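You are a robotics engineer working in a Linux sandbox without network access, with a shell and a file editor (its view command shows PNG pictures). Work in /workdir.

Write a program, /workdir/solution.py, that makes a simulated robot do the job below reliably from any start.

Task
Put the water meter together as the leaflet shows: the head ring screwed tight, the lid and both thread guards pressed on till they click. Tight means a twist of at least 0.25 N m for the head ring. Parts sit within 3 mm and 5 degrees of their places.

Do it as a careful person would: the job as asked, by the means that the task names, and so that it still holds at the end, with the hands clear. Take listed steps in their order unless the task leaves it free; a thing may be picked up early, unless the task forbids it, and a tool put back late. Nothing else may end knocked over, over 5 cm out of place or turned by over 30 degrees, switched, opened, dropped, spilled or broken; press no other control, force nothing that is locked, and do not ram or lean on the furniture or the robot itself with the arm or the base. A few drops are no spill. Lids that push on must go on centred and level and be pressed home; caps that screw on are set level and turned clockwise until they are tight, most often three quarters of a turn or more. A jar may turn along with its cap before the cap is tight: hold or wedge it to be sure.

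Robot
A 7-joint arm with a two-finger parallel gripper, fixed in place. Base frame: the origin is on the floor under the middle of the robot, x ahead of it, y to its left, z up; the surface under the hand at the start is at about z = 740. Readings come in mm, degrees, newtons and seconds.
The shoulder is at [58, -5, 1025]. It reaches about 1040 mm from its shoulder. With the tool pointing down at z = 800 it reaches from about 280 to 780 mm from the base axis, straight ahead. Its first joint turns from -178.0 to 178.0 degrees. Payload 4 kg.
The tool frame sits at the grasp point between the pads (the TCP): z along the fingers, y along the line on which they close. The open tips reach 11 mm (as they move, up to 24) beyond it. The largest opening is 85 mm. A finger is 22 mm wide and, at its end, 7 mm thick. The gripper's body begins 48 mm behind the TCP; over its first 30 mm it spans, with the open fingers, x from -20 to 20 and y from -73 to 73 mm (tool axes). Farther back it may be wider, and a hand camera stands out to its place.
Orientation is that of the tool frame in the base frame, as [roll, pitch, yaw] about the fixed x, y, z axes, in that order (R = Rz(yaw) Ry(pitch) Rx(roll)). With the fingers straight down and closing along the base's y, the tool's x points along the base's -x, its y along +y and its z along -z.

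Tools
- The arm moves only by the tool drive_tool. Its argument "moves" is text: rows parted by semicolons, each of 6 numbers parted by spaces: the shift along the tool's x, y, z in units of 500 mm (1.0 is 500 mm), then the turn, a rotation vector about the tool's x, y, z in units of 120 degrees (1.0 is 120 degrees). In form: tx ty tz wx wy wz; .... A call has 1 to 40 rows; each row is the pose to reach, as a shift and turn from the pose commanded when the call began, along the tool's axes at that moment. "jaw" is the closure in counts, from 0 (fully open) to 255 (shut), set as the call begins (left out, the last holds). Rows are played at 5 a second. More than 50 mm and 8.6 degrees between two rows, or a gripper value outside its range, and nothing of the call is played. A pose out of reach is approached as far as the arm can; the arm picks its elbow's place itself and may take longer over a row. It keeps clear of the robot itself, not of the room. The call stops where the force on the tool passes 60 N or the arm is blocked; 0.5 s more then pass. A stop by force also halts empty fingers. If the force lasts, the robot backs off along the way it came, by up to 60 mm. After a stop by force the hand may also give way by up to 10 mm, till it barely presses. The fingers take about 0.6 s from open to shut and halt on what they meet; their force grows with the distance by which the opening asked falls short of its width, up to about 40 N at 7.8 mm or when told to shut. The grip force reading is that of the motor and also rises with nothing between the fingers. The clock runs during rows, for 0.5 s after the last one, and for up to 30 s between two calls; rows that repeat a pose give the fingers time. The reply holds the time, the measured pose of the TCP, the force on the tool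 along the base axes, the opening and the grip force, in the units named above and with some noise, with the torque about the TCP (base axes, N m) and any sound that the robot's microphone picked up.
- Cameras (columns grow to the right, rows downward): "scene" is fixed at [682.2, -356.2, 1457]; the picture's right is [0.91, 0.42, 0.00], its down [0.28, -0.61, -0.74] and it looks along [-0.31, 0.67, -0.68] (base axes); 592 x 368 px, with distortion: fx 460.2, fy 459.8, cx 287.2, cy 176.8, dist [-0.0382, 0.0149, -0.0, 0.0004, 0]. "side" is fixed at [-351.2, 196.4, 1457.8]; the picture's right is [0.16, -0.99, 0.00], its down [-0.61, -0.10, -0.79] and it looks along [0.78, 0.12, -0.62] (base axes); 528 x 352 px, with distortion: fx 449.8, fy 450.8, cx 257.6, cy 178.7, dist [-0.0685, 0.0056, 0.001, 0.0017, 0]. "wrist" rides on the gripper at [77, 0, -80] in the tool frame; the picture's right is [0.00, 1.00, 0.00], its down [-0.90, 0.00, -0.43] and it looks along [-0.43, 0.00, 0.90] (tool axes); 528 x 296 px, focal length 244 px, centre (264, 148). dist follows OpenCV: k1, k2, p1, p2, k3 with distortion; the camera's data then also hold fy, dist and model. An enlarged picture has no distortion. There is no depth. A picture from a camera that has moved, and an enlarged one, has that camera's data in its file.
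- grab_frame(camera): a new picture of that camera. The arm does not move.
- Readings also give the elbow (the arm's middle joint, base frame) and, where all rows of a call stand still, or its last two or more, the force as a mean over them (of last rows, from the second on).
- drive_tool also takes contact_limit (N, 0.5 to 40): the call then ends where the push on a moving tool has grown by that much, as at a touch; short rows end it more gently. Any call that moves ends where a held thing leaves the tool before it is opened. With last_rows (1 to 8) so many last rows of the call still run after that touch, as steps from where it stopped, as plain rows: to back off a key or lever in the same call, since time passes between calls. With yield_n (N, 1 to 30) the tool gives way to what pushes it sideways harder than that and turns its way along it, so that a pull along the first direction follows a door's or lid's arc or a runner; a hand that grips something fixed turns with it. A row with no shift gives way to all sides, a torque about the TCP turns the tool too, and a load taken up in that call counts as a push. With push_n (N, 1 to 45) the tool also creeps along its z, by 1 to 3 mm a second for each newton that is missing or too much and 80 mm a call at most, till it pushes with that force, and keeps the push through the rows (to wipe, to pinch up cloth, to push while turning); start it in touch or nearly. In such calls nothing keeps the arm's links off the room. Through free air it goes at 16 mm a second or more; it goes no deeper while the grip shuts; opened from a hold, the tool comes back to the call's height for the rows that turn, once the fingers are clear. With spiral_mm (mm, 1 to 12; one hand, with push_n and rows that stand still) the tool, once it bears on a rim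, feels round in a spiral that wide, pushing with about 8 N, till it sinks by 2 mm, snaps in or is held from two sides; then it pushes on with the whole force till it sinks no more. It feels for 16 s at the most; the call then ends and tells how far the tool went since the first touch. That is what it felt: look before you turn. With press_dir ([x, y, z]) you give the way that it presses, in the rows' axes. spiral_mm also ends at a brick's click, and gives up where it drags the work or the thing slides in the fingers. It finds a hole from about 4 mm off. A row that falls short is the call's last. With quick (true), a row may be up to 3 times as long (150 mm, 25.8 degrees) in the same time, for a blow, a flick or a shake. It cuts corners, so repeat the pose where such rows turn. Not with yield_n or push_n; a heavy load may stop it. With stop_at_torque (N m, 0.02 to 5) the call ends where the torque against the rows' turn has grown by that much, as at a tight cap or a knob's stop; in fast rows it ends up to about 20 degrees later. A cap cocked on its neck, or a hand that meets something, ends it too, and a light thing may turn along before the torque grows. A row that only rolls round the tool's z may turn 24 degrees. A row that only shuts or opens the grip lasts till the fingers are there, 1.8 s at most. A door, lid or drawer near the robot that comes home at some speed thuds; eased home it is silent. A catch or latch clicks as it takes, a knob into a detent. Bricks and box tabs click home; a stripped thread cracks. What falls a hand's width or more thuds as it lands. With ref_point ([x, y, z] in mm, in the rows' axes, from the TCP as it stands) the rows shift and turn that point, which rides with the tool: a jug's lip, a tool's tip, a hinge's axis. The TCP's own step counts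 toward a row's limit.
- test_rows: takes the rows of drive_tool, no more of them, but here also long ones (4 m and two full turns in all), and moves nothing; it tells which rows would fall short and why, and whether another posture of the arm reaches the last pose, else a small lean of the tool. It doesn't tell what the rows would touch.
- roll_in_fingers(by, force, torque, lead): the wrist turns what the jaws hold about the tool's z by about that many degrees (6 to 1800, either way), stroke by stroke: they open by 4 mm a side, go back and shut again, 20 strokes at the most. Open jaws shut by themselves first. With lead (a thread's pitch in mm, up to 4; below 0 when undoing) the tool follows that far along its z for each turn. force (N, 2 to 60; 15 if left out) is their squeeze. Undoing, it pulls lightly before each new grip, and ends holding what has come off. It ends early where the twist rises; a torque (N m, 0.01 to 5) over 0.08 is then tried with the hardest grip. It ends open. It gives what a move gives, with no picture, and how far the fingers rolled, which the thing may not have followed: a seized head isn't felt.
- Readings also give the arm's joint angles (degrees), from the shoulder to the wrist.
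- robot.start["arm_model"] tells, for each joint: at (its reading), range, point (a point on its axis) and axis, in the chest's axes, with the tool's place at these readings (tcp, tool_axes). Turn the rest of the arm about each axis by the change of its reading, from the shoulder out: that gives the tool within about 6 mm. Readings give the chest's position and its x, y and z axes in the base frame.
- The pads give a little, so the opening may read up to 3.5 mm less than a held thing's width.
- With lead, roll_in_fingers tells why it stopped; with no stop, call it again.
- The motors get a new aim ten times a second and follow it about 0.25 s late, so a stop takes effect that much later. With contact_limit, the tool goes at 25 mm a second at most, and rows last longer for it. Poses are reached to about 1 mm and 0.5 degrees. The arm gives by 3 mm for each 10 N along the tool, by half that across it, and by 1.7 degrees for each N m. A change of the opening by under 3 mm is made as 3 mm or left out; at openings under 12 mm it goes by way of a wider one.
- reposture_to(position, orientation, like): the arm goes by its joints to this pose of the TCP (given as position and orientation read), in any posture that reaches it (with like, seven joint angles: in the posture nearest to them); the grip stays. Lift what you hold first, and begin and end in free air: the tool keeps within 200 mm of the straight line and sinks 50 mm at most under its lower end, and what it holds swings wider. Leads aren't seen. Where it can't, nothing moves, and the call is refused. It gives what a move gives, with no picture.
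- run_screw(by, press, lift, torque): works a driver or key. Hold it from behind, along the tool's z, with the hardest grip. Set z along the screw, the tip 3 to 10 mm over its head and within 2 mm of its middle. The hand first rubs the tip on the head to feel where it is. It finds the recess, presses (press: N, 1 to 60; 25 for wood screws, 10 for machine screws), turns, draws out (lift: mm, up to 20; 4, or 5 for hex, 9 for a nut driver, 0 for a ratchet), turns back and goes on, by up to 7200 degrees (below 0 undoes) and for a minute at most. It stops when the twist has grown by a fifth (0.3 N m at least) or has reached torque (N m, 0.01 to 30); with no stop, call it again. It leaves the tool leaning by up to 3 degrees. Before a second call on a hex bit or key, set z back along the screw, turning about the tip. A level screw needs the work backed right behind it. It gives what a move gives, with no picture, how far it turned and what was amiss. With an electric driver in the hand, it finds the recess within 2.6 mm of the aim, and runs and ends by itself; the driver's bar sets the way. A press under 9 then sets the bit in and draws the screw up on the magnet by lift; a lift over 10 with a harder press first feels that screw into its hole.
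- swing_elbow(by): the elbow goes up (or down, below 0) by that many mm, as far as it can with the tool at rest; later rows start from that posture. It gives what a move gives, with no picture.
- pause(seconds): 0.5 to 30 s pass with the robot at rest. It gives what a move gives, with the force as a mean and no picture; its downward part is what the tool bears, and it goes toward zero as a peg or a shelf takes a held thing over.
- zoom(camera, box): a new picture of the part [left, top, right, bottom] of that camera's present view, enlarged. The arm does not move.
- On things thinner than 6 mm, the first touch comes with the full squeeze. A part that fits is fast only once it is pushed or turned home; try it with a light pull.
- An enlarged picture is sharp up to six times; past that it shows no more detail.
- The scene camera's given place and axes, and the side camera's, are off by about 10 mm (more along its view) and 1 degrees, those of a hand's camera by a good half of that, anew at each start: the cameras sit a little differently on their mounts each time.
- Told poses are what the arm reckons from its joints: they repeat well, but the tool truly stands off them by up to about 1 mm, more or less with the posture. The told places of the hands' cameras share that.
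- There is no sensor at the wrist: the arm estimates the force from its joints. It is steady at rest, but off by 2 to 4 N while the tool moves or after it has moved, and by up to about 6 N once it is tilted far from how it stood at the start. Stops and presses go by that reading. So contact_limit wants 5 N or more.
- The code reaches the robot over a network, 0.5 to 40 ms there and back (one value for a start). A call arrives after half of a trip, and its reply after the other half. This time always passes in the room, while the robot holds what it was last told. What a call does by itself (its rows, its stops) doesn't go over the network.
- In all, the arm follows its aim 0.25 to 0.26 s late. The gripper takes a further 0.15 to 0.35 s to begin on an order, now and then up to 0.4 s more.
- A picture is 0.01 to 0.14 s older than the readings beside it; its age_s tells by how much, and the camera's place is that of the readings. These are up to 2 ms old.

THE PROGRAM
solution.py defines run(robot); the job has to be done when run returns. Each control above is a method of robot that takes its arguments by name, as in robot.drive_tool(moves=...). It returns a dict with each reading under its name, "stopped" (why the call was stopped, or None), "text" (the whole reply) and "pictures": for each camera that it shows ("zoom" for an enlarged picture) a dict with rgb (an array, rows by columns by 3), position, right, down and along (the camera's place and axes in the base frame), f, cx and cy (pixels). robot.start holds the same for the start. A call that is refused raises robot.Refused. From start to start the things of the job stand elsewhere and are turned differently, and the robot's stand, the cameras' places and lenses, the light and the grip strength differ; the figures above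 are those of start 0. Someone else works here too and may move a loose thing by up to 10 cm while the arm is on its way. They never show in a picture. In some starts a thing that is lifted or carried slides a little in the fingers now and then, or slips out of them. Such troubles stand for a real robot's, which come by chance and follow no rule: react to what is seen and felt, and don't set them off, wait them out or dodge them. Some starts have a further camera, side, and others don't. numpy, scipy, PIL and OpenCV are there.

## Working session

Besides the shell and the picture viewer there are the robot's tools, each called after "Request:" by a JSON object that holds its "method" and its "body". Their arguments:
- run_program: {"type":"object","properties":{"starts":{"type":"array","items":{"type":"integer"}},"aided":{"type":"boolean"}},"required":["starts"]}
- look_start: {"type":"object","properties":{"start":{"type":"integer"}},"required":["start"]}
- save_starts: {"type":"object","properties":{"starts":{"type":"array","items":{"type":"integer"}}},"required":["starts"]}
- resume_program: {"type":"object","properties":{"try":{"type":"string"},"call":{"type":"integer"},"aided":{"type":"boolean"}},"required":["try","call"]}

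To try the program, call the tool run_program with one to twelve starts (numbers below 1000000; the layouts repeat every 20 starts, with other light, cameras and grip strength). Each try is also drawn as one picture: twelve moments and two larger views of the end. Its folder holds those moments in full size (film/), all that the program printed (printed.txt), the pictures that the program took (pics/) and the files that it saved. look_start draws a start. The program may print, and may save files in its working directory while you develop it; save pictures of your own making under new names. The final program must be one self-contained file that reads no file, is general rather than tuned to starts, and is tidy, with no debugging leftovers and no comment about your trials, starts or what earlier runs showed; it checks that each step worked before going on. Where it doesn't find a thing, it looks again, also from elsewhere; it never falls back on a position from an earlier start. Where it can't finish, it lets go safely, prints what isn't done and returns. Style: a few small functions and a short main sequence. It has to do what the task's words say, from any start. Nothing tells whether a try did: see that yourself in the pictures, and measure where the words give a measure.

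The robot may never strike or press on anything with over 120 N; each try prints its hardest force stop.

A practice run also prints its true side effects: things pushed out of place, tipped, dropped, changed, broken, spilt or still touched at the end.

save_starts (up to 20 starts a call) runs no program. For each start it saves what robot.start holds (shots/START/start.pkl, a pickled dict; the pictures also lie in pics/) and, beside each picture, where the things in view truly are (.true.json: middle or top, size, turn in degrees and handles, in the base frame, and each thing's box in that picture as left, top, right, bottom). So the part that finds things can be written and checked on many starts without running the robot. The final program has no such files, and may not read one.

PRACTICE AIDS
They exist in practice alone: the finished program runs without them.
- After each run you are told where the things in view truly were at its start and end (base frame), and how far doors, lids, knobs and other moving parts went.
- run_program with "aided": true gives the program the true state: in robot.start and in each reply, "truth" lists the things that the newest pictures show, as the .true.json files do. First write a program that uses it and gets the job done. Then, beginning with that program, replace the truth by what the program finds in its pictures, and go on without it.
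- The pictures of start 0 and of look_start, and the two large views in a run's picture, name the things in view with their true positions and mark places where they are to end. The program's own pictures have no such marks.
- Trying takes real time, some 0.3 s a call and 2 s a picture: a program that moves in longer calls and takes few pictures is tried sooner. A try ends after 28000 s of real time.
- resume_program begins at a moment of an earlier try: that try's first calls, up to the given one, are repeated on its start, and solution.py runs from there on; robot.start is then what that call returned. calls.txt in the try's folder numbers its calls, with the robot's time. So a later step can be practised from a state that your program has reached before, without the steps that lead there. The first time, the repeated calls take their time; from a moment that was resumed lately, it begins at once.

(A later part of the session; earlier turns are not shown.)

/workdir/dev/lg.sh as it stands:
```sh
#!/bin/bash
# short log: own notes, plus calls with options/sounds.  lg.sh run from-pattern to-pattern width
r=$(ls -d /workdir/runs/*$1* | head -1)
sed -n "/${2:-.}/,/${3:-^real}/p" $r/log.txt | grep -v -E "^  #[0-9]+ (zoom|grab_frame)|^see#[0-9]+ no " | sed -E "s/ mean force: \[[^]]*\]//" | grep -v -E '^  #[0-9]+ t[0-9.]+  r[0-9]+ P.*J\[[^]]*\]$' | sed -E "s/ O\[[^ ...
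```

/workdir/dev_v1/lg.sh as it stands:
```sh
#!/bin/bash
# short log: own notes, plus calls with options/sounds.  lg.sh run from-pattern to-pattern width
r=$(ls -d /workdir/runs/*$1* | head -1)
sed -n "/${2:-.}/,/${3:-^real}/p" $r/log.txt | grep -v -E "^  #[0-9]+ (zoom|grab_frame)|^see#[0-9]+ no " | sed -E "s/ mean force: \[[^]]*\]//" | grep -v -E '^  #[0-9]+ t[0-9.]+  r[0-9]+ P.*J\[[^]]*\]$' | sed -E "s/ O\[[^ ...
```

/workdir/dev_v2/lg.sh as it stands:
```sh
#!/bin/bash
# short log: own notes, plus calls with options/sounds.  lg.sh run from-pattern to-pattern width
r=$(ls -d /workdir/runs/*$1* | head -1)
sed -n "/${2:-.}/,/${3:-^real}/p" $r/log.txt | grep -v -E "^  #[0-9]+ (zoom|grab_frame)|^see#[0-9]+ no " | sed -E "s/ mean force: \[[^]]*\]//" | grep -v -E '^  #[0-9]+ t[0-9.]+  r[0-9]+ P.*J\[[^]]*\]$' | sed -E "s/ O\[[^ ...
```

```bash
cd /workdir/dev
grep -B14 -A14 -m1 "TROUBLE the arm did not reach" ../runs/033_start25/log.txt | grep -v -E "zoom|grab_frame|^see" | sed -E 's/ M\[[^]]*\]//; s/ F\[[^]]*\]//; s/ mean force.*//' | cut -c1-290
```

```text
  #629 t1330.8  r6 P[338.2, -16.4, 909.2] O[-180.0, 15.1, 82.4] op46.8 g0.1 J[73, 50, 103, 127, 141, -65, -47]
  #630 t1332.6  r6 P[336.5, -16.9, 837.0] O[-179.8, 15.1, 82.4] op46.8 g0.2 J[67, 55, 91, 134, 128, -56, -41]
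  #632 t1334.6 {'contact_limit': 6} r4 P[336.6, -15.7, 807.5] O[-179.7, 15.1, 81.9] op46.8 g0.1 J[64, 58, 85, 135, 122, -53, -39]
  #634 t1337.1 {'contact_limit': 6} r4 P[337.7, -16.9, 766.0] O[-179.7, 15.1, 81.9] op46.8 g0.1 J[60, 62, 78, 136, 112, -49, -34]
  #636 t1338.9 {'jaw': 184} r1 P[337.7, -16.8, 766.1] O[-179.7, 15.1, 81.9] op32.8 g46.4 J[60, 62, 78, 136, 112, -49, -34]
  #637 t1340.1  r3 P[338.5, -16.6, 783.7] O[-179.8, 15.1, 81.9] op32.8 g46.3 J[62, 60, 81, 136, 117, -50, -37]
  #638 t1344.4  r19 P[425.4, -104.9, 883.4] O[-179.0, 1.2, -11.3] op32.8 g46.7 J[34, 59, 96, 113, 122, -84, -113]
  #639 t1347.7  r18 P[490.0, -172.0, 856.0] O[-177.9, 13.4, -81.7] op32.8 g46.5 J[10, 81, 105, 95, 100, -118, -175] out of reach, approached as far as the arm can: row 13 (row 13: joint 6, 7 at its end (1 is at the shoulder); short by 10.0 mm and 3.0 degrees)
TROUBLE the arm did not reach its place follow<skim<carry<carry<push_on_guard
== set_down second thread guard # 639
  #640 test_rows {} every row is in reach
-> choose_rest ((array([ 555.3 , -224.22,  766.02]), 'head', -160, 'pitch', -15), 'tip', 0)
  #641 t1349.4  r4 P[491.1, -171.8, 834.9] O[-177.9, 13.3, -81.5] op32.8 g45.7 J[11, 81, 101, 96, 100, -114, -176]
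  #642 t1354.6  r23 P[555.0, -224.2, 784.4] O[179.7, 14.8, 20.0] op32.8 g46.1 J[12, 79, 84, 72, 117, -90, -101]
  #643 t1355.9 {'contact_limit': 6} r3 P[555.2, -224.3, 770.4] O[179.7, 14.8, 20.0] op32.8 g46.4 J[12, 80, 83, 72, 116, -89, -101]
  #644 t1357.0 {'contact_limit': 6} r3 P[555.5, -224.1, 766.3] O[179.7, 14.8, 20.0] op32.8 g46.4 J[12, 80, 83, 72, 116, -89, -101]
  #645 t1358.2 {'jaw': 121} r1 P[555.5, -224.0, 766.5] O[179.9, 15.1, 20.0] op44.8 g0.2 J[12, 80, 83, 72, 116, -90, -101]
  #646 t1359.9  r6 P[555.4, -224.1, 811.7] O[179.9, 15.1, 20.0] op44.8 g0.0 J[12, 77, 86, 70, 118, -93, -101]
  #647 t1361.1 {'jaw': 85} r1 P[555.4, -224.0, 811.6] O[179.9, 15.1, 20.0] op56.8 g0.0 J[12, 77, 86, 70, 118, -93, -101]
== fit_part second thread guard # 647
  #648 t1362.8  r6 P[555.0, -224.5, 908.6] O[179.9, 15.1, 20.0] op56.8 g0.1 J[10, 69, 89, 64, 125, -101, -102]
  #649 t1367.4  r25 P[504.6, -161.0, 928.0] O[178.4, -0.5, -75.2] op56.8 g0.1 J[19, 80, 119, 92, 104, -117, -175] out of reach, approached as far as the arm can: row 20 (row 20: joint 6, 7 at its end (1 is at the shoulder); short by 5.0 mm and 7.0 degrees)
TROUBLE the arm did not reach its place follow<travel<move<look_at_seat<is_seated
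```

```bash
cd /workdir/dev; ./lg.sh 033_start27 'DROP seal' '== push_clear' 190 | grep -v -E "is_seated|is_on" | tail -14; ./lg.sh 033_start27 'DROP seal' 'DROP head' 190 | grep -E "choose_grasp|jaw': 255|cl.*6" | cut -c1-110 | tail -24; ./lg.sh 031_start17 '== fit_part seal ring # 202' '== fit_part head' 150 | head -12
```

```text
see#305 ok seal ring grip [488.4 394.9 742.2] d [-0.1 -0.0 0.0] sup 0.6
 #306 {'cl': 6} r4 P[509, 379.9, 791.7] F[0.3, 0, -0.5] op15.9 g0.2
see#307 ok seal ring grip [488.3 395. 742.3] d [ 0.0 -0.0 0.1] sup 0.6
 #308 {'cl': 6} r3 P[508.6, 380.1, 767.4] F[0.9, 0.5, -1.5] op15.9 g0.1
see#309 ok seal ring grip [488.6 395.2 742.4] d [-0.3 -0.0 0.0] sup 0.5
 #310 {'jaw': 255} r1 P[509.3, 380.9, 769.5] F[0.8, -0.7, 1.5] op0.0 g31.0
TROUBLE the seal ring is not in the fingers check_grip
 #311 {'jaw': 220} r1 P[508.8, 380.6, 766.8] F[-0.6, 0.5, -1.2] op11.8 g0.0
== fit_part seal ring # 311
-> seal_shows 0.0
== find_again seal ring # 314
see#317 ok seal ring measure_loose [490.0 399.5 742.6] d [-1.9 -1.4 -5.8] sup 0.8
see#320 ok seal ring measure_loose [490.6 399.2 742.1] d [ 0.6 -0.2 -6.3] sup 0.5
== push_clear seal ring # 320
 #437 {'cl': 6} r3 P[514.1, 389.1, 766.9] F[-1.4, -0.1, 0.1] op15.2 g0.1
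 #439 {'jaw': 255} r1 P[514.9, 389.9, 769] F[-0.5, 1.3, 3.8] op0.0 g30.7
 #450 {'jaw': 255} r1 P[485, 455.2, 877.3] F[-1.1, 0.1, -0.6] op0.0 g33.0
 #454 {'cl': 6} r5 P[465.5, 436.8, 775] F[0.2, -1.3, 2] op0.0 g33.1 stopped in row 5: the force on the tool ch
-> choose_grasp (array([514.5, 388.6, 765.9 ]), 'head', -140, 'pitch', -5)
 #476 {'cl': 6} r4 P[514.4, 388.6, 790.1] F[-0.8, -0.4, 0.8] op15.5 g0.1
 #478 {'cl': 6} r3 P[514.7, 388.9, 766.8] F[0.2, -0.6, 1.6] op15.5 g0.1
 #480 {'jaw': 255} r1 P[515.2, 389.4, 768.5] F[0, -0.5, 2.4] op0.0 g30.9
 #491 {'jaw': 255} r1 P[487.2, 457.5, 876.8] F[-0.9, 0.4, -0.5] op0.0 g32.6
 #495 {'cl': 6} r5 P[465.9, 438.6, 774.3] F[-0.4, -2.1, 1] op0.0 g33.0
-> choose_grasp (array([515.5, 390.1, 765.8]), 'head', -140, 'pitch', -5)
 #519 {'cl': 6} r5 P[516, 390.6, 790.7] F[0.7, 0.6, 1.3] op15.5 g0.1
 #521 {'cl': 6} r3 P[516, 390.7, 765.9] F[-1.3, 0.2, -1.3] op15.5 g0.1
 #523 {'jaw': 255} r1 P[516.4, 391.4, 768.5] F[0.1, -2.5, 3] op0.0 g31.3
 #534 {'jaw': 255} r1 P[488, 459.7, 877.3] F[-0.2, -0.8, -0.1] op0.0 g33.0
 #538 {'cl': 6} r5 P[469.1, 441.1, 774.2] F[-1, -1.3, 3.1] op0.0 g33.1
 #539 {'cl': 8} r13 P[469.2, 440.5, 774.4] F[-2.2, 0.6, 0.8] op0.0 g32.6 stopped in row 3: the force on the to
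-> choose_grasp (array([512.5, 388.8, 765.0]), 'head', -150, 'pitch', 0)
 #562 {'cl': 6} r5 P[511.3, 389.4, 790] F[-2.4, -0.2, -0.6] op15.5 g0.0
 #564 {'cl': 6} r3 P[512.6, 388.5, 764.6] F[0, 0.7, 0.1] op15.5 g0.0
 #566 {'jaw': 255} r1 P[512.6, 388.5, 764.7] F[0, 1.1, 0.4] op5.9 g39.2
-> choose_grasp (array([275.4, 229.7, 791.0]), 'head', -90, 'pitch', 0)
 #591 {'cl': 6} r3 P[277.4, 228.3, 836.2] F[-1.8, 1.1, -2] op63.6 g0.1
 #593 {'cl': 6} r4 P[277.6, 227.8, 791.2] F[-1.1, -0.6, 0.3] op63.6 g0.1
== fit_part seal ring # 202
-> rest_direction None
-> choose_grasp (array([435.3, 233.6, 765.0]), 'head', -120, 'pitch', 0)
 #207 {'jaw': 208} r1 P[431.4, 221.8, 891.2] F[0.2, 1.7, 1.1] op16.0 g0.0
see#211 ok seal ring grip [413.7 246.4 743.9] d [-0.2 0.1 -0.1] sup 0.7 T[414, 246, 742], 0)
 #212 {'cl': 6} r5 P[435, 234.1, 789.7] F[1.2, 1.1, 1.1] op16.0 g0.1
see#213 ok seal ring grip [413.6 246.8 743.8 ] d [-0.3 -0.3 -0.1] sup 0.6 T[414, 246, 742], 0)
 #214 {'cl': 6} r3 P[435, 233.8, 764.9] F[1.7, 1.2, 1.9] op16.0 g0.1
see#215 ok seal ring grip [413.5 246.9 743.6 ] d [-0.0 -0.0 -0.2] sup 0.6 T[414, 246, 742], 0)
 #216 {'jaw': 255} r1 P[435, 233.9, 765] F[1.8, 1.1, 2] op5.6 g42.5
see#221 ok seal ring see_held [417.9 358.6 877.7 ] d [ 0.6 -0.3 -0.1] rot [ 0.5 -1.1 -0. ] tilt 1.3 sup 0.5 T[418, 359, 877], 0)
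see#224 ok seal ring see_held [417.3 359.1 864.2] d [ 0.4 -0.1 -0.7] rot [-0.6 0.7 -0. ] tilt 0.8 sup 0.5 T[417, 360, 864], 1)
```

```bash
cd /workdir; ls; ls dev; cat dev/build.sh; wc -l dev/p*.py
```

```text
__pycache__
dev
dev_v1
dev_v2
pics
runs
shots
solution.py
start0
tmp
base0.py
build.sh
c1.py
dr.sh
e1.py
e2.py
e3.py
e4.py
e5.py
e6.py
ed.py
fit0.py
fl.sh
hook.py
lg.sh
m1.py
m2.py
m3.py
m4.py
m5.py
mont.py
off.py
p1_motion.py
p2_vision.py
p3_fit.py
p4_eye.py
p5_parts.py
p6_bench.py
p7_steps.py
sf.py
sm.sh
state.sh
sx.py
t1.py
t10.py
t11.py
t12.py
t13.py
t2.py
t20.py
t21.py
t22.py
t23.py
t24.py
t25.out
t25.py
t26.py
t27.py
t28.py
t29.py
t3.py
t4.py
t5.py
t6.py
t7.py
t8.py
t9.py
tune.py
x_1.py
x_2.py
x_3.py
x_4.py
x_5.py
x_collect.py
x_lib.py
x_log.py
x_res.py
x_state.py
#!/bin/bash
cd /workdir/dev; if [ -n "$1" ]; then cat p[0-9]*.py hook.py "$@" > ../solution.py; else cat p[0-9]*.py > ../solution.py; fi; python3 -m py_compile ../solution.py && wc -l ../solution.py
  241 dev/p1_motion.py
  112 dev/p2_vision.py
  218 dev/p3_fit.py
   93 dev/p4_eye.py
  172 dev/p5_parts.py
  234 dev/p6_bench.py
  405 dev/p7_steps.py
 1475 total
--- session 3
impeller has 7 vanes (model added). seal tips must go 3 below foot. seal drop can end cocked (24 deg) on rim.
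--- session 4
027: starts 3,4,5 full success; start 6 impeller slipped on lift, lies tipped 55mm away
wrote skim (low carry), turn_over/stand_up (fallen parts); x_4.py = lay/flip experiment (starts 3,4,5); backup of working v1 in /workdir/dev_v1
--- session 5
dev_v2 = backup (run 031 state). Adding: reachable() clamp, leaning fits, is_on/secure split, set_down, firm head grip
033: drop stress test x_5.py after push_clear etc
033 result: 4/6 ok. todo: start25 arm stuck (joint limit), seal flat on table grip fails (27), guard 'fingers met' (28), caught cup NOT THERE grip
```

```bash
cd /workdir/dev; cat p1_motion.py p2_vision.py
```

```text
"""Assemble the water meter: sieve, cup, impeller, plate, register, seal, head ring, lid, guards.

Lengths are in mm and angles in degrees. A pose is a (position, axes) pair in the base frame.
The heading is the compass direction in which the wrist camera looks when the fingers point down.
"""
from contextlib import suppress
from dataclasses import dataclass, replace
from itertools import product

import cv2
import numpy as np
from scipy.ndimage import map_coordinates, maximum_filter
from scipy.optimize import least_squares
from scipy.spatial.transform import Rotation

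X, Y, Z = np.eye(3)
TABLE = 740.0
SHOULDER = np.array([59.0, 0.0, 1025.0])
WRIST_TO_TCP = 310.0
WRIST_RANGE = (265.0, 722.0)  # usable distance from the shoulder to the wrist
CAMERA_IN_TOOL = np.array([77.0, 0.0, -80.0])


class Trouble(Exception):
    """A step did not work."""


class Missing(Trouble):
    """A part can't be found, so trying again is of no use."""


# ---------------------------------------------------------------- geometry

def turn(vector):
    return Rotation.from_rotvec(vector, degrees=True).as_matrix()


def turn_between(axes, other):
    """The rotation vector, in the first frame, that leads to the second."""
    return Rotation.from_matrix(axes.T @ other).as_rotvec(degrees=True)


def unit(v):
    return v / np.linalg.norm(v, axis=-1, keepdims=True)


def length(v):
    return float(np.linalg.norm(v))


def wrap(angle):
    return (angle + 180) % 360 - 180


def compass(angle):
    return turn(Z * angle)[:, 0]


def bearing(v):
    return float(np.degrees(np.arctan2(v[1], v[0])))


def azimuth(point):
    return bearing(point - SHOULDER)


def at_height(point, z):
    return np.array([point[0], point[1], z])


def swing(a, b):
    """The shortest rotation vector that takes the direction a to b."""
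    axis = np.cross(a, b)
    return axis / max(length(axis), 1e-9) * np.degrees(np.arctan2(length(axis), a @ b))


def placed(points, pose):
    return pose[0] + points @ pose[1].T


def moved(pose, change):
    """A pose shifted along and turned about its own axes."""
    return placed(np.array(change[:3]), pose), pose[1] @ turn(change[3:])


def nudged(pose, change, height):
    """A pose shifted along its levelled axes and turned about its own, round the point at this height."""
    pos, axes = pose
    turned = axes @ turn(change[3:])
    return pos + turn(swing(axes[:, 2], Z)) @ axes @ change[:3] + height * (axes - turned)[:, 2], turned


def tilt(pose):
    return float(np.degrees(np.arccos(np.clip(pose[1][2, 2], -1, 1))))


def relative(pose, frame):
    return (pose[0] - frame[0]) @ frame[1], frame[1].T @ pose[1]


def tool_pose(grasp, pose):
    """Where the tool is when the part that it holds in this grasp has that pose."""
    axes = pose[1] @ grasp[1].T
    return pose[0] - axes @ grasp[0], axes


def tool_axes(heading, lean=np.zeros(3)):
    return turn(lean) @ turn(Z * heading) @ np.diag([-1.0, 1.0, -1.0])


def heading_and_lean(axes):
    lean = swing(-Z, axes[:, 2])
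    return bearing(-(turn(-lean) @ axes)[:, 0]), lean


def in_reach(pos, axes):
    return WRIST_RANGE[0] < length(pos - axes[:, 2] * WRIST_TO_TCP - SHOULDER) < WRIST_RANGE[1]


def reachable(pos, axes):
    """The position, drawn in towards the shoulder as far as the length of the arm requires."""
    wrist = pos - axes[:, 2] * WRIST_TO_TCP - SHOULDER
    most = np.sqrt(max(WRIST_RANGE[1] ** 2 - wrist[2] ** 2, 0))
    return pos - compass(bearing(wrist)) * max(length(wrist[:2]) - most, 0)


def roll_at(point, heading):
    """About where the last joint stands for this heading; 0 is the middle of its range."""
    return wrap(heading - azimuth(point) + 180)


def tip_length(opening):
    """How far the fingertips stand beyond the TCP."""
    return np.sqrt(57.5 ** 2 - (opening / 2 - 5.7) ** 2) - 33.2


# ---------------------------------------------------------------- arm

class Hand:
    """Moves the tool and keeps its latest readings."""

    def __init__(self, robot):
        self.robot = robot
        self.aim = np.eye(3)  # the commanded axes, which rows refer to
        self.grasp = None  # the pose of the held part in the tool frame
        self.snaps = 0  # catches heard to take, less those heard to let go
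        self.read(robot.start)

    def read(self, reply):
        self.reply = reply
        self.pos = np.array(reply['position'], float)
        self.axes = Rotation.from_euler('xyz', reply['orientation'], degrees=True).as_matrix()
        self.force = np.array(reply['contact_force'], float)
        self.opening = reply['opening']
        heard = reply.get('text', '').partition('heard:')[2].split('\n')[0]
        self.snaps += ('snap' in heard or 'click' in heard) - ('pop' in heard)
        if length(turn_between(self.aim, self.axes)) > 0.7:
            self.aim = self.axes
        return reply

    def rows(self, steps):
        rows = [np.r_[self.aim.T @ shift / 500, turn_between(self.aim, axes) / 120] for shift, axes in steps]
        return ';'.join(' '.join(f'{v:.6f}' for v in row) for row in rows)

    def play(self, steps, **options):
        """Run (shift in base axes, tool axes) steps; tell whether the call was stopped."""
        reply = self.robot.drive_tool(moves=self.rows(steps), **options)
        self.aim = steps[-1][1]
        stopped = self.read(reply)['stopped'] or ''
        if 'left the tool' in stopped:
            raise Trouble('a part slipped out of the fingers')
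        return bool(stopped)

    def shift(self, offset, axes=None, step=15.0, rest=1, **options):
        """A short straight move. The arm aims at whole millimetres."""
        offset = np.round(offset)
        twist = turn_between(self.aim, self.aim if axes is None else axes)
        count = int(np.clip(np.ceil(max(length(offset) / step, length(twist) / 5)), 1, 38))
        shares = np.r_[np.arange(1, count + 1) / count, np.ones(rest)]
        return self.play([(offset * s, self.aim @ turn(twist * s)) for s in shares], **options)

    def go(self, pos, axes=None, **options):
        return self.shift(pos - self.pos, axes, **options)

    def settle(self, pos, axes=None):
        """Come as near to a close pose as the arm can."""
        self.go(pos, axes)
        if np.abs(pos - self.pos).max() > 0.6:
            self.go(pos)

    def route(self, pos, axes, speed=40.0):
        """The poses of a long, smooth move that keeps the last joint in range and stays off the base."""
        start, (heading0, lean0), (heading, lean) = self.pos, *map(heading_and_lean, (self.aim, axes))
        roll0 = self.reply['joint angles'][6]
        roll0 += wrap(roll_at(start, heading0) - roll0)
        roll = roll_at(pos, heading)
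        sweep = roll - roll0 + wrap(azimuth(pos) - azimuth(start))
        if abs(sweep) > 300 and abs(roll0 + wrap(roll - roll0)) < 190:
            sweep = wrap(sweep)
        need = max(length(pos - start) / speed, np.hypot(sweep, length(lean - lean0)) / 7.5)
        count = int(np.ceil(1.5 * need)) + 1
        nearest = min(330, length((start - SHOULDER)[:2]), length((pos - SHOULDER)[:2]))
        path = []
        for s in np.arange(1, count + 1) / count:
            s = s * s * (3 - 2 * s)
            point = start + (pos - start) * s
            point += compass(azimuth(point)) * max(0, nearest - length((point - SHOULDER)[:2]))
            turned = tool_axes(heading0 + sweep * s, lean0 + (lean - lean0) * s)
            path.append((reachable(point, turned), turned))
        return path + path[-1:]

    def follow(self, path):
        turned = sum(length(turn_between(a[1], b[1])) for a, b in zip(path, path[1:]))
        for leg in np.array_split(range(len(path)), np.ceil(max(len(path) / 40, turned / 130))):
            if self.play([(path[row][0] - self.pos, path[row][1]) for row in leg]):
                raise Trouble('the arm was stopped on its way: ' + self.reply['stopped'])
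        if length(self.pos - path[-1][0]) > 8:
            raise Trouble('the arm did not reach its place')

    def travel(self, pos, axes):
        self.follow(self.route(pos, axes))

    def can_reach(self, pos, axes):
        """Whether the arm can come down to this pose, with a little to spare."""
        path = self.route(pos + 25 * Z, axes)[::-3][::-1] + [(pos - 8 * Z, axes @ turn(a * Z)) for a in (-8, 8)]
        steps = [(point - self.pos, turned) for point, turned in path]
        return 'short' not in self.robot.test_rows(moves=self.rows(steps))['text']

    def jaws(self, opening):
        counts = int(np.clip(round((85.2 - opening) * 3), 0, 255))
        self.play([(np.zeros(3), self.aim)], jaw=counts)

    def rise(self, z):
        if self.pos[2] < z - 1:
            self.go(reachable(at_height(self.pos, z), self.aim), step=20)

    def held(self):
        return placed(self.grasp[0], (self.pos, self.axes)), self.axes @ self.grasp[1]

    def hold(self, pose):
        self.grasp = relative(pose, (self.pos, self.axes))


# ---------------------------------------------------------------- pictures

COLOURS = {  # by lightness and by log(R/G) and log(B/G), each less that of the table
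    'table': lambda light, r, b: (light > -0.9) & (abs(r) < 0.12) & (abs(b) < 0.15),
    'wood': lambda light, r, b: (r > 0.15) & (r < 0.6) & (b < -0.1) & (b < -0.45 * r),
    'black': lambda light, r, b: (light < -0.6) & (abs(r) < 0.4) & (abs(b) < 0.45),
    'white': lambda light, r, b: (light > -0.55) & (r + b > 0.18) & (r > 0) & (r < 0.3) & (abs(b - 0.2) < 0.17),
    'paper': lambda light, r, b: (light > 0.0) & (r + b > 0.18),
    'blue': lambda light, r, b: (b > 0.3) & (r < 0.0),
    'green': lambda light, r, b: (r < -0.22) & (b < -0.08),
    'red': lambda light, r, b: (r > 0.35) & (b > -0.42 * r),
    'orange': lambda light, r, b: (r > 0.38) & (b < -0.42 * r) & (b > -7 * (r - 0.28)),
    'gold': lambda light, r, b: (b < -0.22) & (r > -0.02) & (r < 0.6) & (b < -1.1 * r),
    'brass': lambda light, r, b: (r - b > 0.26) & (r > -0.02) & (b < -0.05) & (r < 0.9),
    'yellow': lambda light, r, b: (b < -0.3) & (r > -0.05 + 0.05 * b) & (r < 0.13 - 0.17 * b),
}


class View:
    """A wrist picture. The mount is the camera's true shift and turn from where it is told."""

    def __init__(self, picture, mount):
        self.rgb, self.mount = picture['rgb'], mount
        self.f, self.centre = picture['f'], np.array([picture['cx'], picture['cy']]) - 0.5
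        told = np.column_stack([picture[name] for name in ('right', 'down', 'along')])
        self.told = np.array(picture['position'], float), Rotation.from_matrix(told).as_matrix()
        self.smooth = cv2.GaussianBlur(np.sqrt(self.rgb.astype(np.float32) / 255), (0, 0), 1.0)

    def pose(self, mount=None):
        mount = self.mount if mount is None else mount
        return self.told[0] + self.told[1] @ mount[:3], self.told[1] @ turn(mount[3:])

    def project(self, points, mount=None):
        eye, axes = self.pose(mount)
        seen = (points - eye) @ axes
        return self.f * seen[..., :2] / np.maximum(seen[..., 2:], 1) + self.centre

    def hit(self, pixels, z):
        """Where the rays through these pixels meet a level plane."""
        eye, axes = self.pose()
        flat = (np.asarray(pixels, float) - self.centre) / self.f
        rays = flat @ axes[:, :2].T + axes[:, 2]
        return eye + rays * (z - eye[2]) / rays[..., 2:]

    def sample(self, image, points):
        return map_coordinates(image, self.project(points)[:, ::-1].T, order=1)

    def tones(self):
        logs = np.log(cv2.GaussianBlur(self.rgb.astype(np.float32), (0, 0), 0.6) + 8)
        return np.dstack([logs[..., 1], logs[..., 0] - logs[..., 1], logs[..., 2] - logs[..., 1]])

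    def table_tone(self):
        tones = self.tones()
        light, r, b = tones.transpose(2, 0, 1)
        greenish = (r + b < -0.12) & (abs(r + 0.1) < 0.15) & (b > -0.4) & (light > 4)
        if greenish.sum() < 200:
            return np.array([4.9, -0.12, -0.19])
        return np.median(tones[greenish & (r + b <= np.median((r + b)[greenish]))], axis=0)

    def mask(self, colour):
        if not hasattr(self, 'relative'):
            self.relative = (self.tones() - self.table_tone()).transpose(2, 0, 1)
        return COLOURS[colour](*self.relative).astype(np.float32)


class Plan:
    """A square of a level plane, on which a picture is seen as from straight above."""

    def __init__(self, view, middle, half, cell):
        steps = np.arange(-half, half + cell, cell)
        self.points = middle + steps[None, :, None] * X + steps[:, None, None] * Y
        self.pixels = view.project(self.points).astype(np.float32)
        self.cell = cell

    def draw(self, image):
        return cv2.remap(image, self.pixels, None, cv2.INTER_LINEAR)

    def offsets(self, half):
        steps = np.arange(-(half // self.cell), half // self.cell + 1) * self.cell
        return np.meshgrid(steps, steps)

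    @staticmethod
    def mean(layer, region):
        return cv2.filter2D(layer, -1, region.astype(np.float32) / region.sum())

    def peaks(self, score, least):
        best = (score == maximum_filter(score, int(30 / self.cell))) & (score > least)
        return sorted(zip(*np.nonzero(best)), key=lambda cell: -score[cell])


def spot_housings(view, middle, half):
    """Brass discs with a pipe on either side, as (score, pose), the best first."""
    plan = Plan(view, at_height(middle, TABLE + 42), half, 2.5)
    brass = plan.draw(view.mask('brass'))
    x, y = plan.offsets(82)
    body = np.hypot(x, y) - 28
    disc = plan.mean(brass, body < -3)
    rows, columns = np.nonzero(disc > 0.7)
    if not len(rows):
        return []
    crop = np.s_[max(rows.min() - 35, 0):rows.max() + 35, max(columns.min() - 35, 0):columns.max() + 35]
    scores, angles = [], range(0, 180, 6)
    for angle in angles:
        along, across = np.tensordot(turn(Z * angle)[:2, :2].T, [x, y], 1)
        gap = np.minimum(body, np.maximum(abs(along) - 66, abs(across) - 14))
        pipes = [plan.mean(brass[crop], (gap < -1) & (side * along > 36)) for side in (1, -1)]
        scores.append(np.minimum(*pipes) * disc[crop] - plan.mean(brass[crop], (gap > 3) & (gap < 14)))
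    score, best = np.max(scores, axis=0), np.argmax(scores, axis=0)
    return [(score[cell], (at_height(plan.points[crop][cell], TABLE), turn(Z * angles[best[cell]])))
            for cell in plan.peaks(score, 0.4)]
```

```bash
cd /workdir/dev; cat p3_fit.py p4_eye.py
```

```text
# ---------------------------------------------------------------- fitting shapes to edges

def circle(radius, z, count=48):
    angles = (np.arange(count) + 0.5) * 2 * np.pi / count
    out = np.outer(np.cos(angles), X) + np.outer(np.sin(angles), Y)
    return radius * out + z * Z, np.cross(Z, out)


def line(a, b):
    count = max(2, int(length(b - a) / 2.5))
    return np.linspace(a, b, count + 2)[1:-1], np.tile(unit(b - a), (count, 1))


def flanks(a, b, radius, eye):
    """The two outlines of a cylinder from a to b."""
    axis = unit(b - a)
    to_eye = eye - a - axis * ((eye - a) @ axis)
    if length(to_eye) < 1.5 * radius:
        return []
    near = radius / length(to_eye)
    side = np.cross(axis, unit(to_eye)) * np.sqrt(1 - near ** 2)
    return [line(a + radius * out, b + radius * out)
            for out in (near * unit(to_eye) + side, near * unit(to_eye) - side)]


class Round:
    """A turned shape: its outline as (radius, z) from the foot up, and the holes in its top and foot."""

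    period = 0  # the spin after which it looks the same again

    def __init__(self, outline, hole=0.0, socket=0.0):
        self.outline, self.hole, self.socket = np.array(outline, float), hole, socket
        self.radius, self.height = self.outline.max(axis=0)
        self.hull = np.vstack([circle(r * share, z, 16)[0] for r, z in self.outline for share in (1, 0.4)])

    def curves(self, eye):
        curves = [circle(r, z) for r, z in self.outline]
        curves += [circle(r, z) for r, z in ((self.hole, self.height), (self.socket, 0)) if r]
        for (r, z), (r1, z1) in zip(self.outline, self.outline[1:]):
            if r == r1 and z1 - z > 6:
                curves += flanks(z * Z, z1 * Z, r, eye)
        return curves

    def above(self, z):
        """What shows of the shape when it is sunk by z into another."""
        return Round([(r, max(h, z)) for r, h in self.outline], self.hole)

    def width(self, points):
        return np.hypot(points[..., 0], points[..., 1])

    def edges(self, eye):
        """Points and tangents of the edges that an eye at this place in the shape's frame sees."""
        points, tangents = map(np.vstack, zip(*self.curves(eye)))
        rays = points[:, None] + unit(eye - points)[:, None] * np.arange(0.7, 90, 0.7)[:, None]
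        outer = np.interp(rays[..., 2], *self.outline.T[::-1], left=0, right=0)
        seen = (self.width(rays) >= outer - 0.1).all(axis=1)
        return points[seen], tangents[seen]


class Housing(Round):
    """The meter's body; its pipes run along x."""

    def __init__(self):
        super().__init__([(28.55, 51), (28.55, FLANGE_Z), (24.04, FLANGE_Z), (24.04, RIM_Z)], 22.05)

    def curves(self, eye):
        curves = [circle(28.55, FLANGE_Z), circle(24.04, RIM_Z), circle(22.05, RIM_Z)]
        for way in (X, -X):
            for start, end, radius in ((34, 46, 12.5), (46, 51, 15.0), (51, 65, 12.67)):
                curves += flanks(way * start + PIPE_Z * Z, way * end + PIPE_Z * Z, radius, eye)
        return curves


class Impeller(Round):
    """Seven vanes on a shaft with a knob."""

    period = 360 / 7

    def __init__(self):
        super().__init__([(14.3, 0), (14.3, 19), (4.8, 19), (4.8, 32), (6, 32), (6, 46), (5, 47)])

    def width(self, points):
        radius = super().width(points)
        aside = radius * np.sin(abs(np.angle((points[..., 0] + 1j * points[..., 1]) ** 7)) / 7)
        return np.where((aside > 0.7) & (radius > 4.8) & (points[..., 2] < 19), 99, radius)

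    def curves(self, eye):
        curves = [circle(r, z, 24) for r, z in self.outline[-3:]] + flanks(32 * Z, 46 * Z, 6, eye)
        for vane, y in product(range(7), (-0.7, 0.7)):
            corners = np.array([[5, y, 19], [14.3, y, 19], [14.3, y, 0], [5, y, 0]]) @ turn(vane * self.period * Z)
            curves += [line(a, b) for a, b in zip(corners, corners[1:])]
        return curves


class Guard(Round):
    """An eight-sided cap that lies on a flat, open towards +x."""

    period = 180
    MOUTH = np.array([9.5, 0, 16.5]), turn(-90 * Y)

    def __init__(self):
        super().__init__([(16.5, 0), (16.5, 18), (15.5, 19)])
        self.height, self.hull = 33.0, placed(self.hull, self.MOUTH)

    def width(self, points):
        x, y = abs(points[..., 0]), abs(points[..., 1])
        return np.maximum(np.maximum(x, y), (x + y) / np.sqrt(2))

    def curves(self, eye):
        corners = circle(1 / np.cos(np.pi / 8), 0, 8)[0]
        loops = [corners * r + z * Z for r, z in self.outline]
        curves = [line(a, b) for loop in loops for a, b in zip(loop, np.roll(loop, 1, axis=0))]
        return curves + [line(a, b) for a, b in zip(loops[0], loops[1])]

    def edges(self, eye):
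        points, tangents = super().edges((eye - self.MOUTH[0]) @ self.MOUTH[1])
        return placed(points, self.MOUTH), tangents @ self.MOUTH[1].T


PIPE_Z, FLANGE_Z, RIM_Z, PIPE_END = 38.0, 56.4, 68.4, 65.3
HOUSING = Housing()


class Edges:
    """How strongly a picture changes across each edge of a shape, near where that should lie."""

    def __init__(self, view, shape, pose, reach):
        eye = view.pose()[0]
        points, tangents = shape.edges((eye - pose[0]) @ pose[1])
        pixels = view.project(placed(points, pose))
        along = unit(view.project(placed(points + 0.1 * tangents, pose)) - pixels)
        self.scale = view.f / length(placed(points, pose).mean(axis=0) - eye)
        apart = np.unique(np.round(pixels / self.scale), axis=0, return_index=True)[1]
        inside = apart[((pixels[apart] > 3) & (pixels[apart] < np.array(view.rgb.shape[1::-1]) - 4)).all(axis=1)]
        if len(inside) < 20:
            raise Trouble('a thing is out of view')
        self.view, self.points, self.pixels = view, points[inside], pixels[inside]
        self.normals = along[inside, ::-1] * [1, -1]
        self.steps = np.arange(-np.ceil(reach * self.scale) - 2, np.ceil(reach * self.scale) + 2.1, 0.5)
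        across = self.pixels[:, None] + self.normals[:, None] * self.steps[:, None]
        samples = np.float32([across + along[inside, None] * s for s in (-1.5, 0, 1.5)])
        colours = np.mean([[map_coordinates(view.smooth[..., c], grid[..., ::-1].T, order=1, mode='nearest').T
                            for c in range(3)] for grid in samples], axis=0)
        self.slope = np.linalg.norm(np.gradient(colours, 0.5, axis=2), axis=0)
        self.crest = (self.slope == maximum_filter(self.slope, (1, 5))) & (self.slope > 0.007)
        self.crest[:, [0, -1]] = False
        self.snap(reach)

    def offsets(self, pose, mount=None):
        """How far, in pixels, this pose puts the edges from where they were looked for."""
        return ((self.view.project(placed(self.points, pose), mount) - self.pixels) * self.normals).sum(1)

    def snap(self, reach):
        """Choose for each point the strong, near edge."""
        worth = self.crest * np.minimum(self.slope, 0.03) * np.exp(-(self.steps / self.scale / reach) ** 2)
        chosen = np.clip(worth.argmax(axis=1), 1, len(self.steps) - 2)
        a, b, c = (self.slope[np.arange(len(chosen)), chosen + k] for k in (-1, 0, 1))
        self.found = worth.max(axis=1) > 0
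        self.at = self.steps[chosen] + self.found * 0.25 * (a - c) / np.minimum(a - 2 * b + c, -1e-9)

    def misses(self, pose, mount=None):
        return ((self.offsets(pose, mount) - self.at) / self.scale)[self.found]

    def support(self, pose):
        return float((abs(self.misses(pose)) < 0.3).sum() / len(self.points))

    def search(self, pose_after, freedom):
        """The change of pose, on a grid, that puts most points on edges."""
        for coarse in np.arange(1, 6, 0.25):
            counts = np.minimum(freedom / np.repeat([0.6, 2.0], 3) / coarse, 14).astype(int)
            if np.prod(2 * counts + 1) < 90000 / coarse:
                break
        grid = np.stack(np.meshgrid(*[np.arange(-n, n + 1) * f / max(n, 1) for n, f in zip(counts, freedom)]), -1)
        grid = grid.reshape(-1, 6)
        rates = np.array([self.offsets(pose_after(0.1 * e)) / 0.1 for e in np.eye(6)])
        worth = np.float32(self.crest * np.minimum(self.slope, 0.03))
        blur = self.scale * np.sqrt(coarse)
        worth = cv2.GaussianBlur(worth, (int(3 * blur) * 2 + 1, 1), 0.7 * blur)
        cells = np.clip(np.float32(grid) @ np.float32(2 * rates) + len(self.steps) / 2, 0, len(self.steps) - 1)
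        score = worth[np.arange(len(worth)), cells.astype(int)].mean(axis=1)
        return grid[np.argmax(score * (1 - 0.03 * ((grid / freedom) ** 2).sum(axis=1)))]


def fit(view, shape, guess, freedom):
    """Fit a pose within about `freedom` (three shifts, three turns) of the guess."""
    def pose_after(change):
        return nudged(guess, change, shape.height / 2)

    freedom = np.maximum(np.array(freedom, float), 1e-3)
    reach = length(freedom[:3]) + np.radians(freedom[3:].max()) * shape.radius + 1
    change = Edges(view, shape, guess, reach).search(pose_after, freedom)
    for reach in (1.0, 0.6, 0.4):
        edges = Edges(view, shape, pose_after(change), reach)
        soft = reach / 2
        change = least_squares(lambda c: np.r_[soft * np.arctan(edges.misses(pose_after(c)) / soft), c / freedom],
                               change, x_scale=freedom, max_nfev=12).x
    return pose_after(change), edges


def good_fits(view, guesses, least):
    """Fit (shape, pose, freedom) guesses; give (score, pose) where this share of the edges is in place."""
    fits = []
    for guess in guesses:
        with suppress(Trouble):
            pose, edges = fit(view, *guess)
            share = edges.support(pose)
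            if share >= least:
                fits.append(((share - 0.5) * len(edges.points), pose))
    return fits


def best(scored, why):
    """The thing with the highest score among (score, thing) pairs."""
    if not scored:
        raise Trouble(why)
    return max(scored, key=lambda pair: pair[0])[1]


# ---------------------------------------------------------------- looking

class Eye:
    """The wrist camera, with its mount error once that is measured."""

    def __init__(self, hand):
        self.hand, self.mount = hand, np.zeros(6)
        self.lens = hand.robot.start['pictures']['wrist']
        self.in_tool = hand.axes.T @ View(self.lens, self.mount).told[1]

    def look(self):
        return View(self.hand.robot.grab_frame(camera='wrist')['pictures']['wrist'], self.mount)

    def zoom(self, point, radius):
        """An enlarged picture of what lies within the radius of a point."""
        hand, lens = self.hand, self.lens
        seen = ((point - hand.pos) @ hand.axes - CAMERA_IN_TOOL) @ self.in_tool - self.mount[:3]
        seen = seen @ turn(self.mount[3:])
        size = np.array(lens['rgb'].shape[1::-1])
        half = np.clip(lens['f'] * radius * length(seen) / seen[2] ** 2, 25, size[1] / 2 - 1)
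        middle = np.clip(lens['f'] * seen[:2] / seen[2] + [lens['cx'], lens['cy']], half, size - half)
        reply = hand.robot.zoom(camera='wrist', box=[int(v) for v in np.r_[middle - half, middle + half]])
        return View(reply['pictures']['zoom'], self.mount)


def vantage(point, heading, distance, behind=0.0):
    """The tool pose that has a point so far ahead of the fingers, leaning as little as it can."""
    axis = np.cross(compass(azimuth(point)), Z)
    for angle in sorted(range(-40, 41, 2), key=abs):
        axes = tool_axes(heading, axis * angle)
        pos = point - axes @ [behind, 0, distance]
        if in_reach(pos, axes):
            return pos, axes
    raise Trouble('a place is out of reach')


def see_housing(eye, pose):
    """Fit the housing in a new picture."""
    view = eye.zoom(pose[0] + 45 * Z, 80)
    found = spot_housings(view, pose[0], 110)
    if not found:
        raise Trouble('the housing is not in view')
    pos, axes = found[0][1]
    if axes[:, 0] @ pose[1][:, 0] < 0:
        axes = axes @ turn(180 * Z)
    ray = unit(pos + PIPE_Z * Z - view.pose()[0])
    guesses = [(HOUSING, (pos + depth * ray, axes), [8, 8, 6, 0, 0, 6]) for depth in (-14, 0, 14)]
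    return view, best(good_fits(view, guesses, 0.42), 'that is not the housing')


def calibrate(eye, pose):
    """See the housing from three sides; that gives its pose and the camera's mount error."""
    heading, sights = bearing(pose[1][:, 0]), []
    for turned, distance, behind in ((0, 170, 30), (0, 60, 0), (-90, 60, 0), (-90, 150, 50),
                                     (-180, 170, -30), (-180, 60, 0)):
        eye.hand.travel(*vantage(pose[0] + FLANGE_Z * Z, heading + turned, distance, behind))
        with suppress(Trouble):
            sights.append(see_housing(eye, pose))
    if len(sights) < 4:
        raise Trouble('the housing could not be measured')
    views, poses = zip(*sights)
    first = at_height(poses[0][0], TABLE), poses[0][1]

    def housing(x):
        return moved(first, np.array([x[6], x[7], 0, 0, 0, x[8]]))

    x = np.zeros(9)
    for reach in (0.6, 0.6, 0.4):
        edges = [Edges(view, HOUSING, pose, reach) for view, pose in zip(views, poses)]
        x = least_squares(lambda x: np.concatenate([e.misses(housing(x), x[:6]) for e in edges]
                                                   + [x[:6] / [60, 60, 60, 8, 8, 8]]),
                          x, loss='soft_l1', f_scale=0.15).x
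        eye.mount[:], poses = x[:6], [housing(x)] * len(views)
    return housing(x)


def find_housing(eye):
    """Look over the table from high up, starting where the scene camera points."""
    hand = eye.hand
    scene = View(hand.robot.start['pictures']['scene'], np.zeros(6))
    middle = scene.hit(scene.centre, TABLE)
    for side, radius in ((0, 400), (25, 400), (-25, 400), (10, 480), (-10, 480), (50, 400), (-50, 400)):
        angle = azimuth(middle) + side
        hand.travel(at_height(SHOULDER + radius * compass(angle), TABLE + 380), tool_axes(angle - 30))
        for _, guess in spot_housings(eye.look(), middle, 420)[:3]:
            with suppress(Trouble):
                pos, axes = see_housing(eye, guess)[1]
                heading = bearing(axes[:, 0])
                heading += 180 * (roll_at(pos, heading) < 0)
                return calibrate(eye, (at_height(pos, TABLE), turn(heading * Z)))
    raise Trouble('the housing was not found')
```

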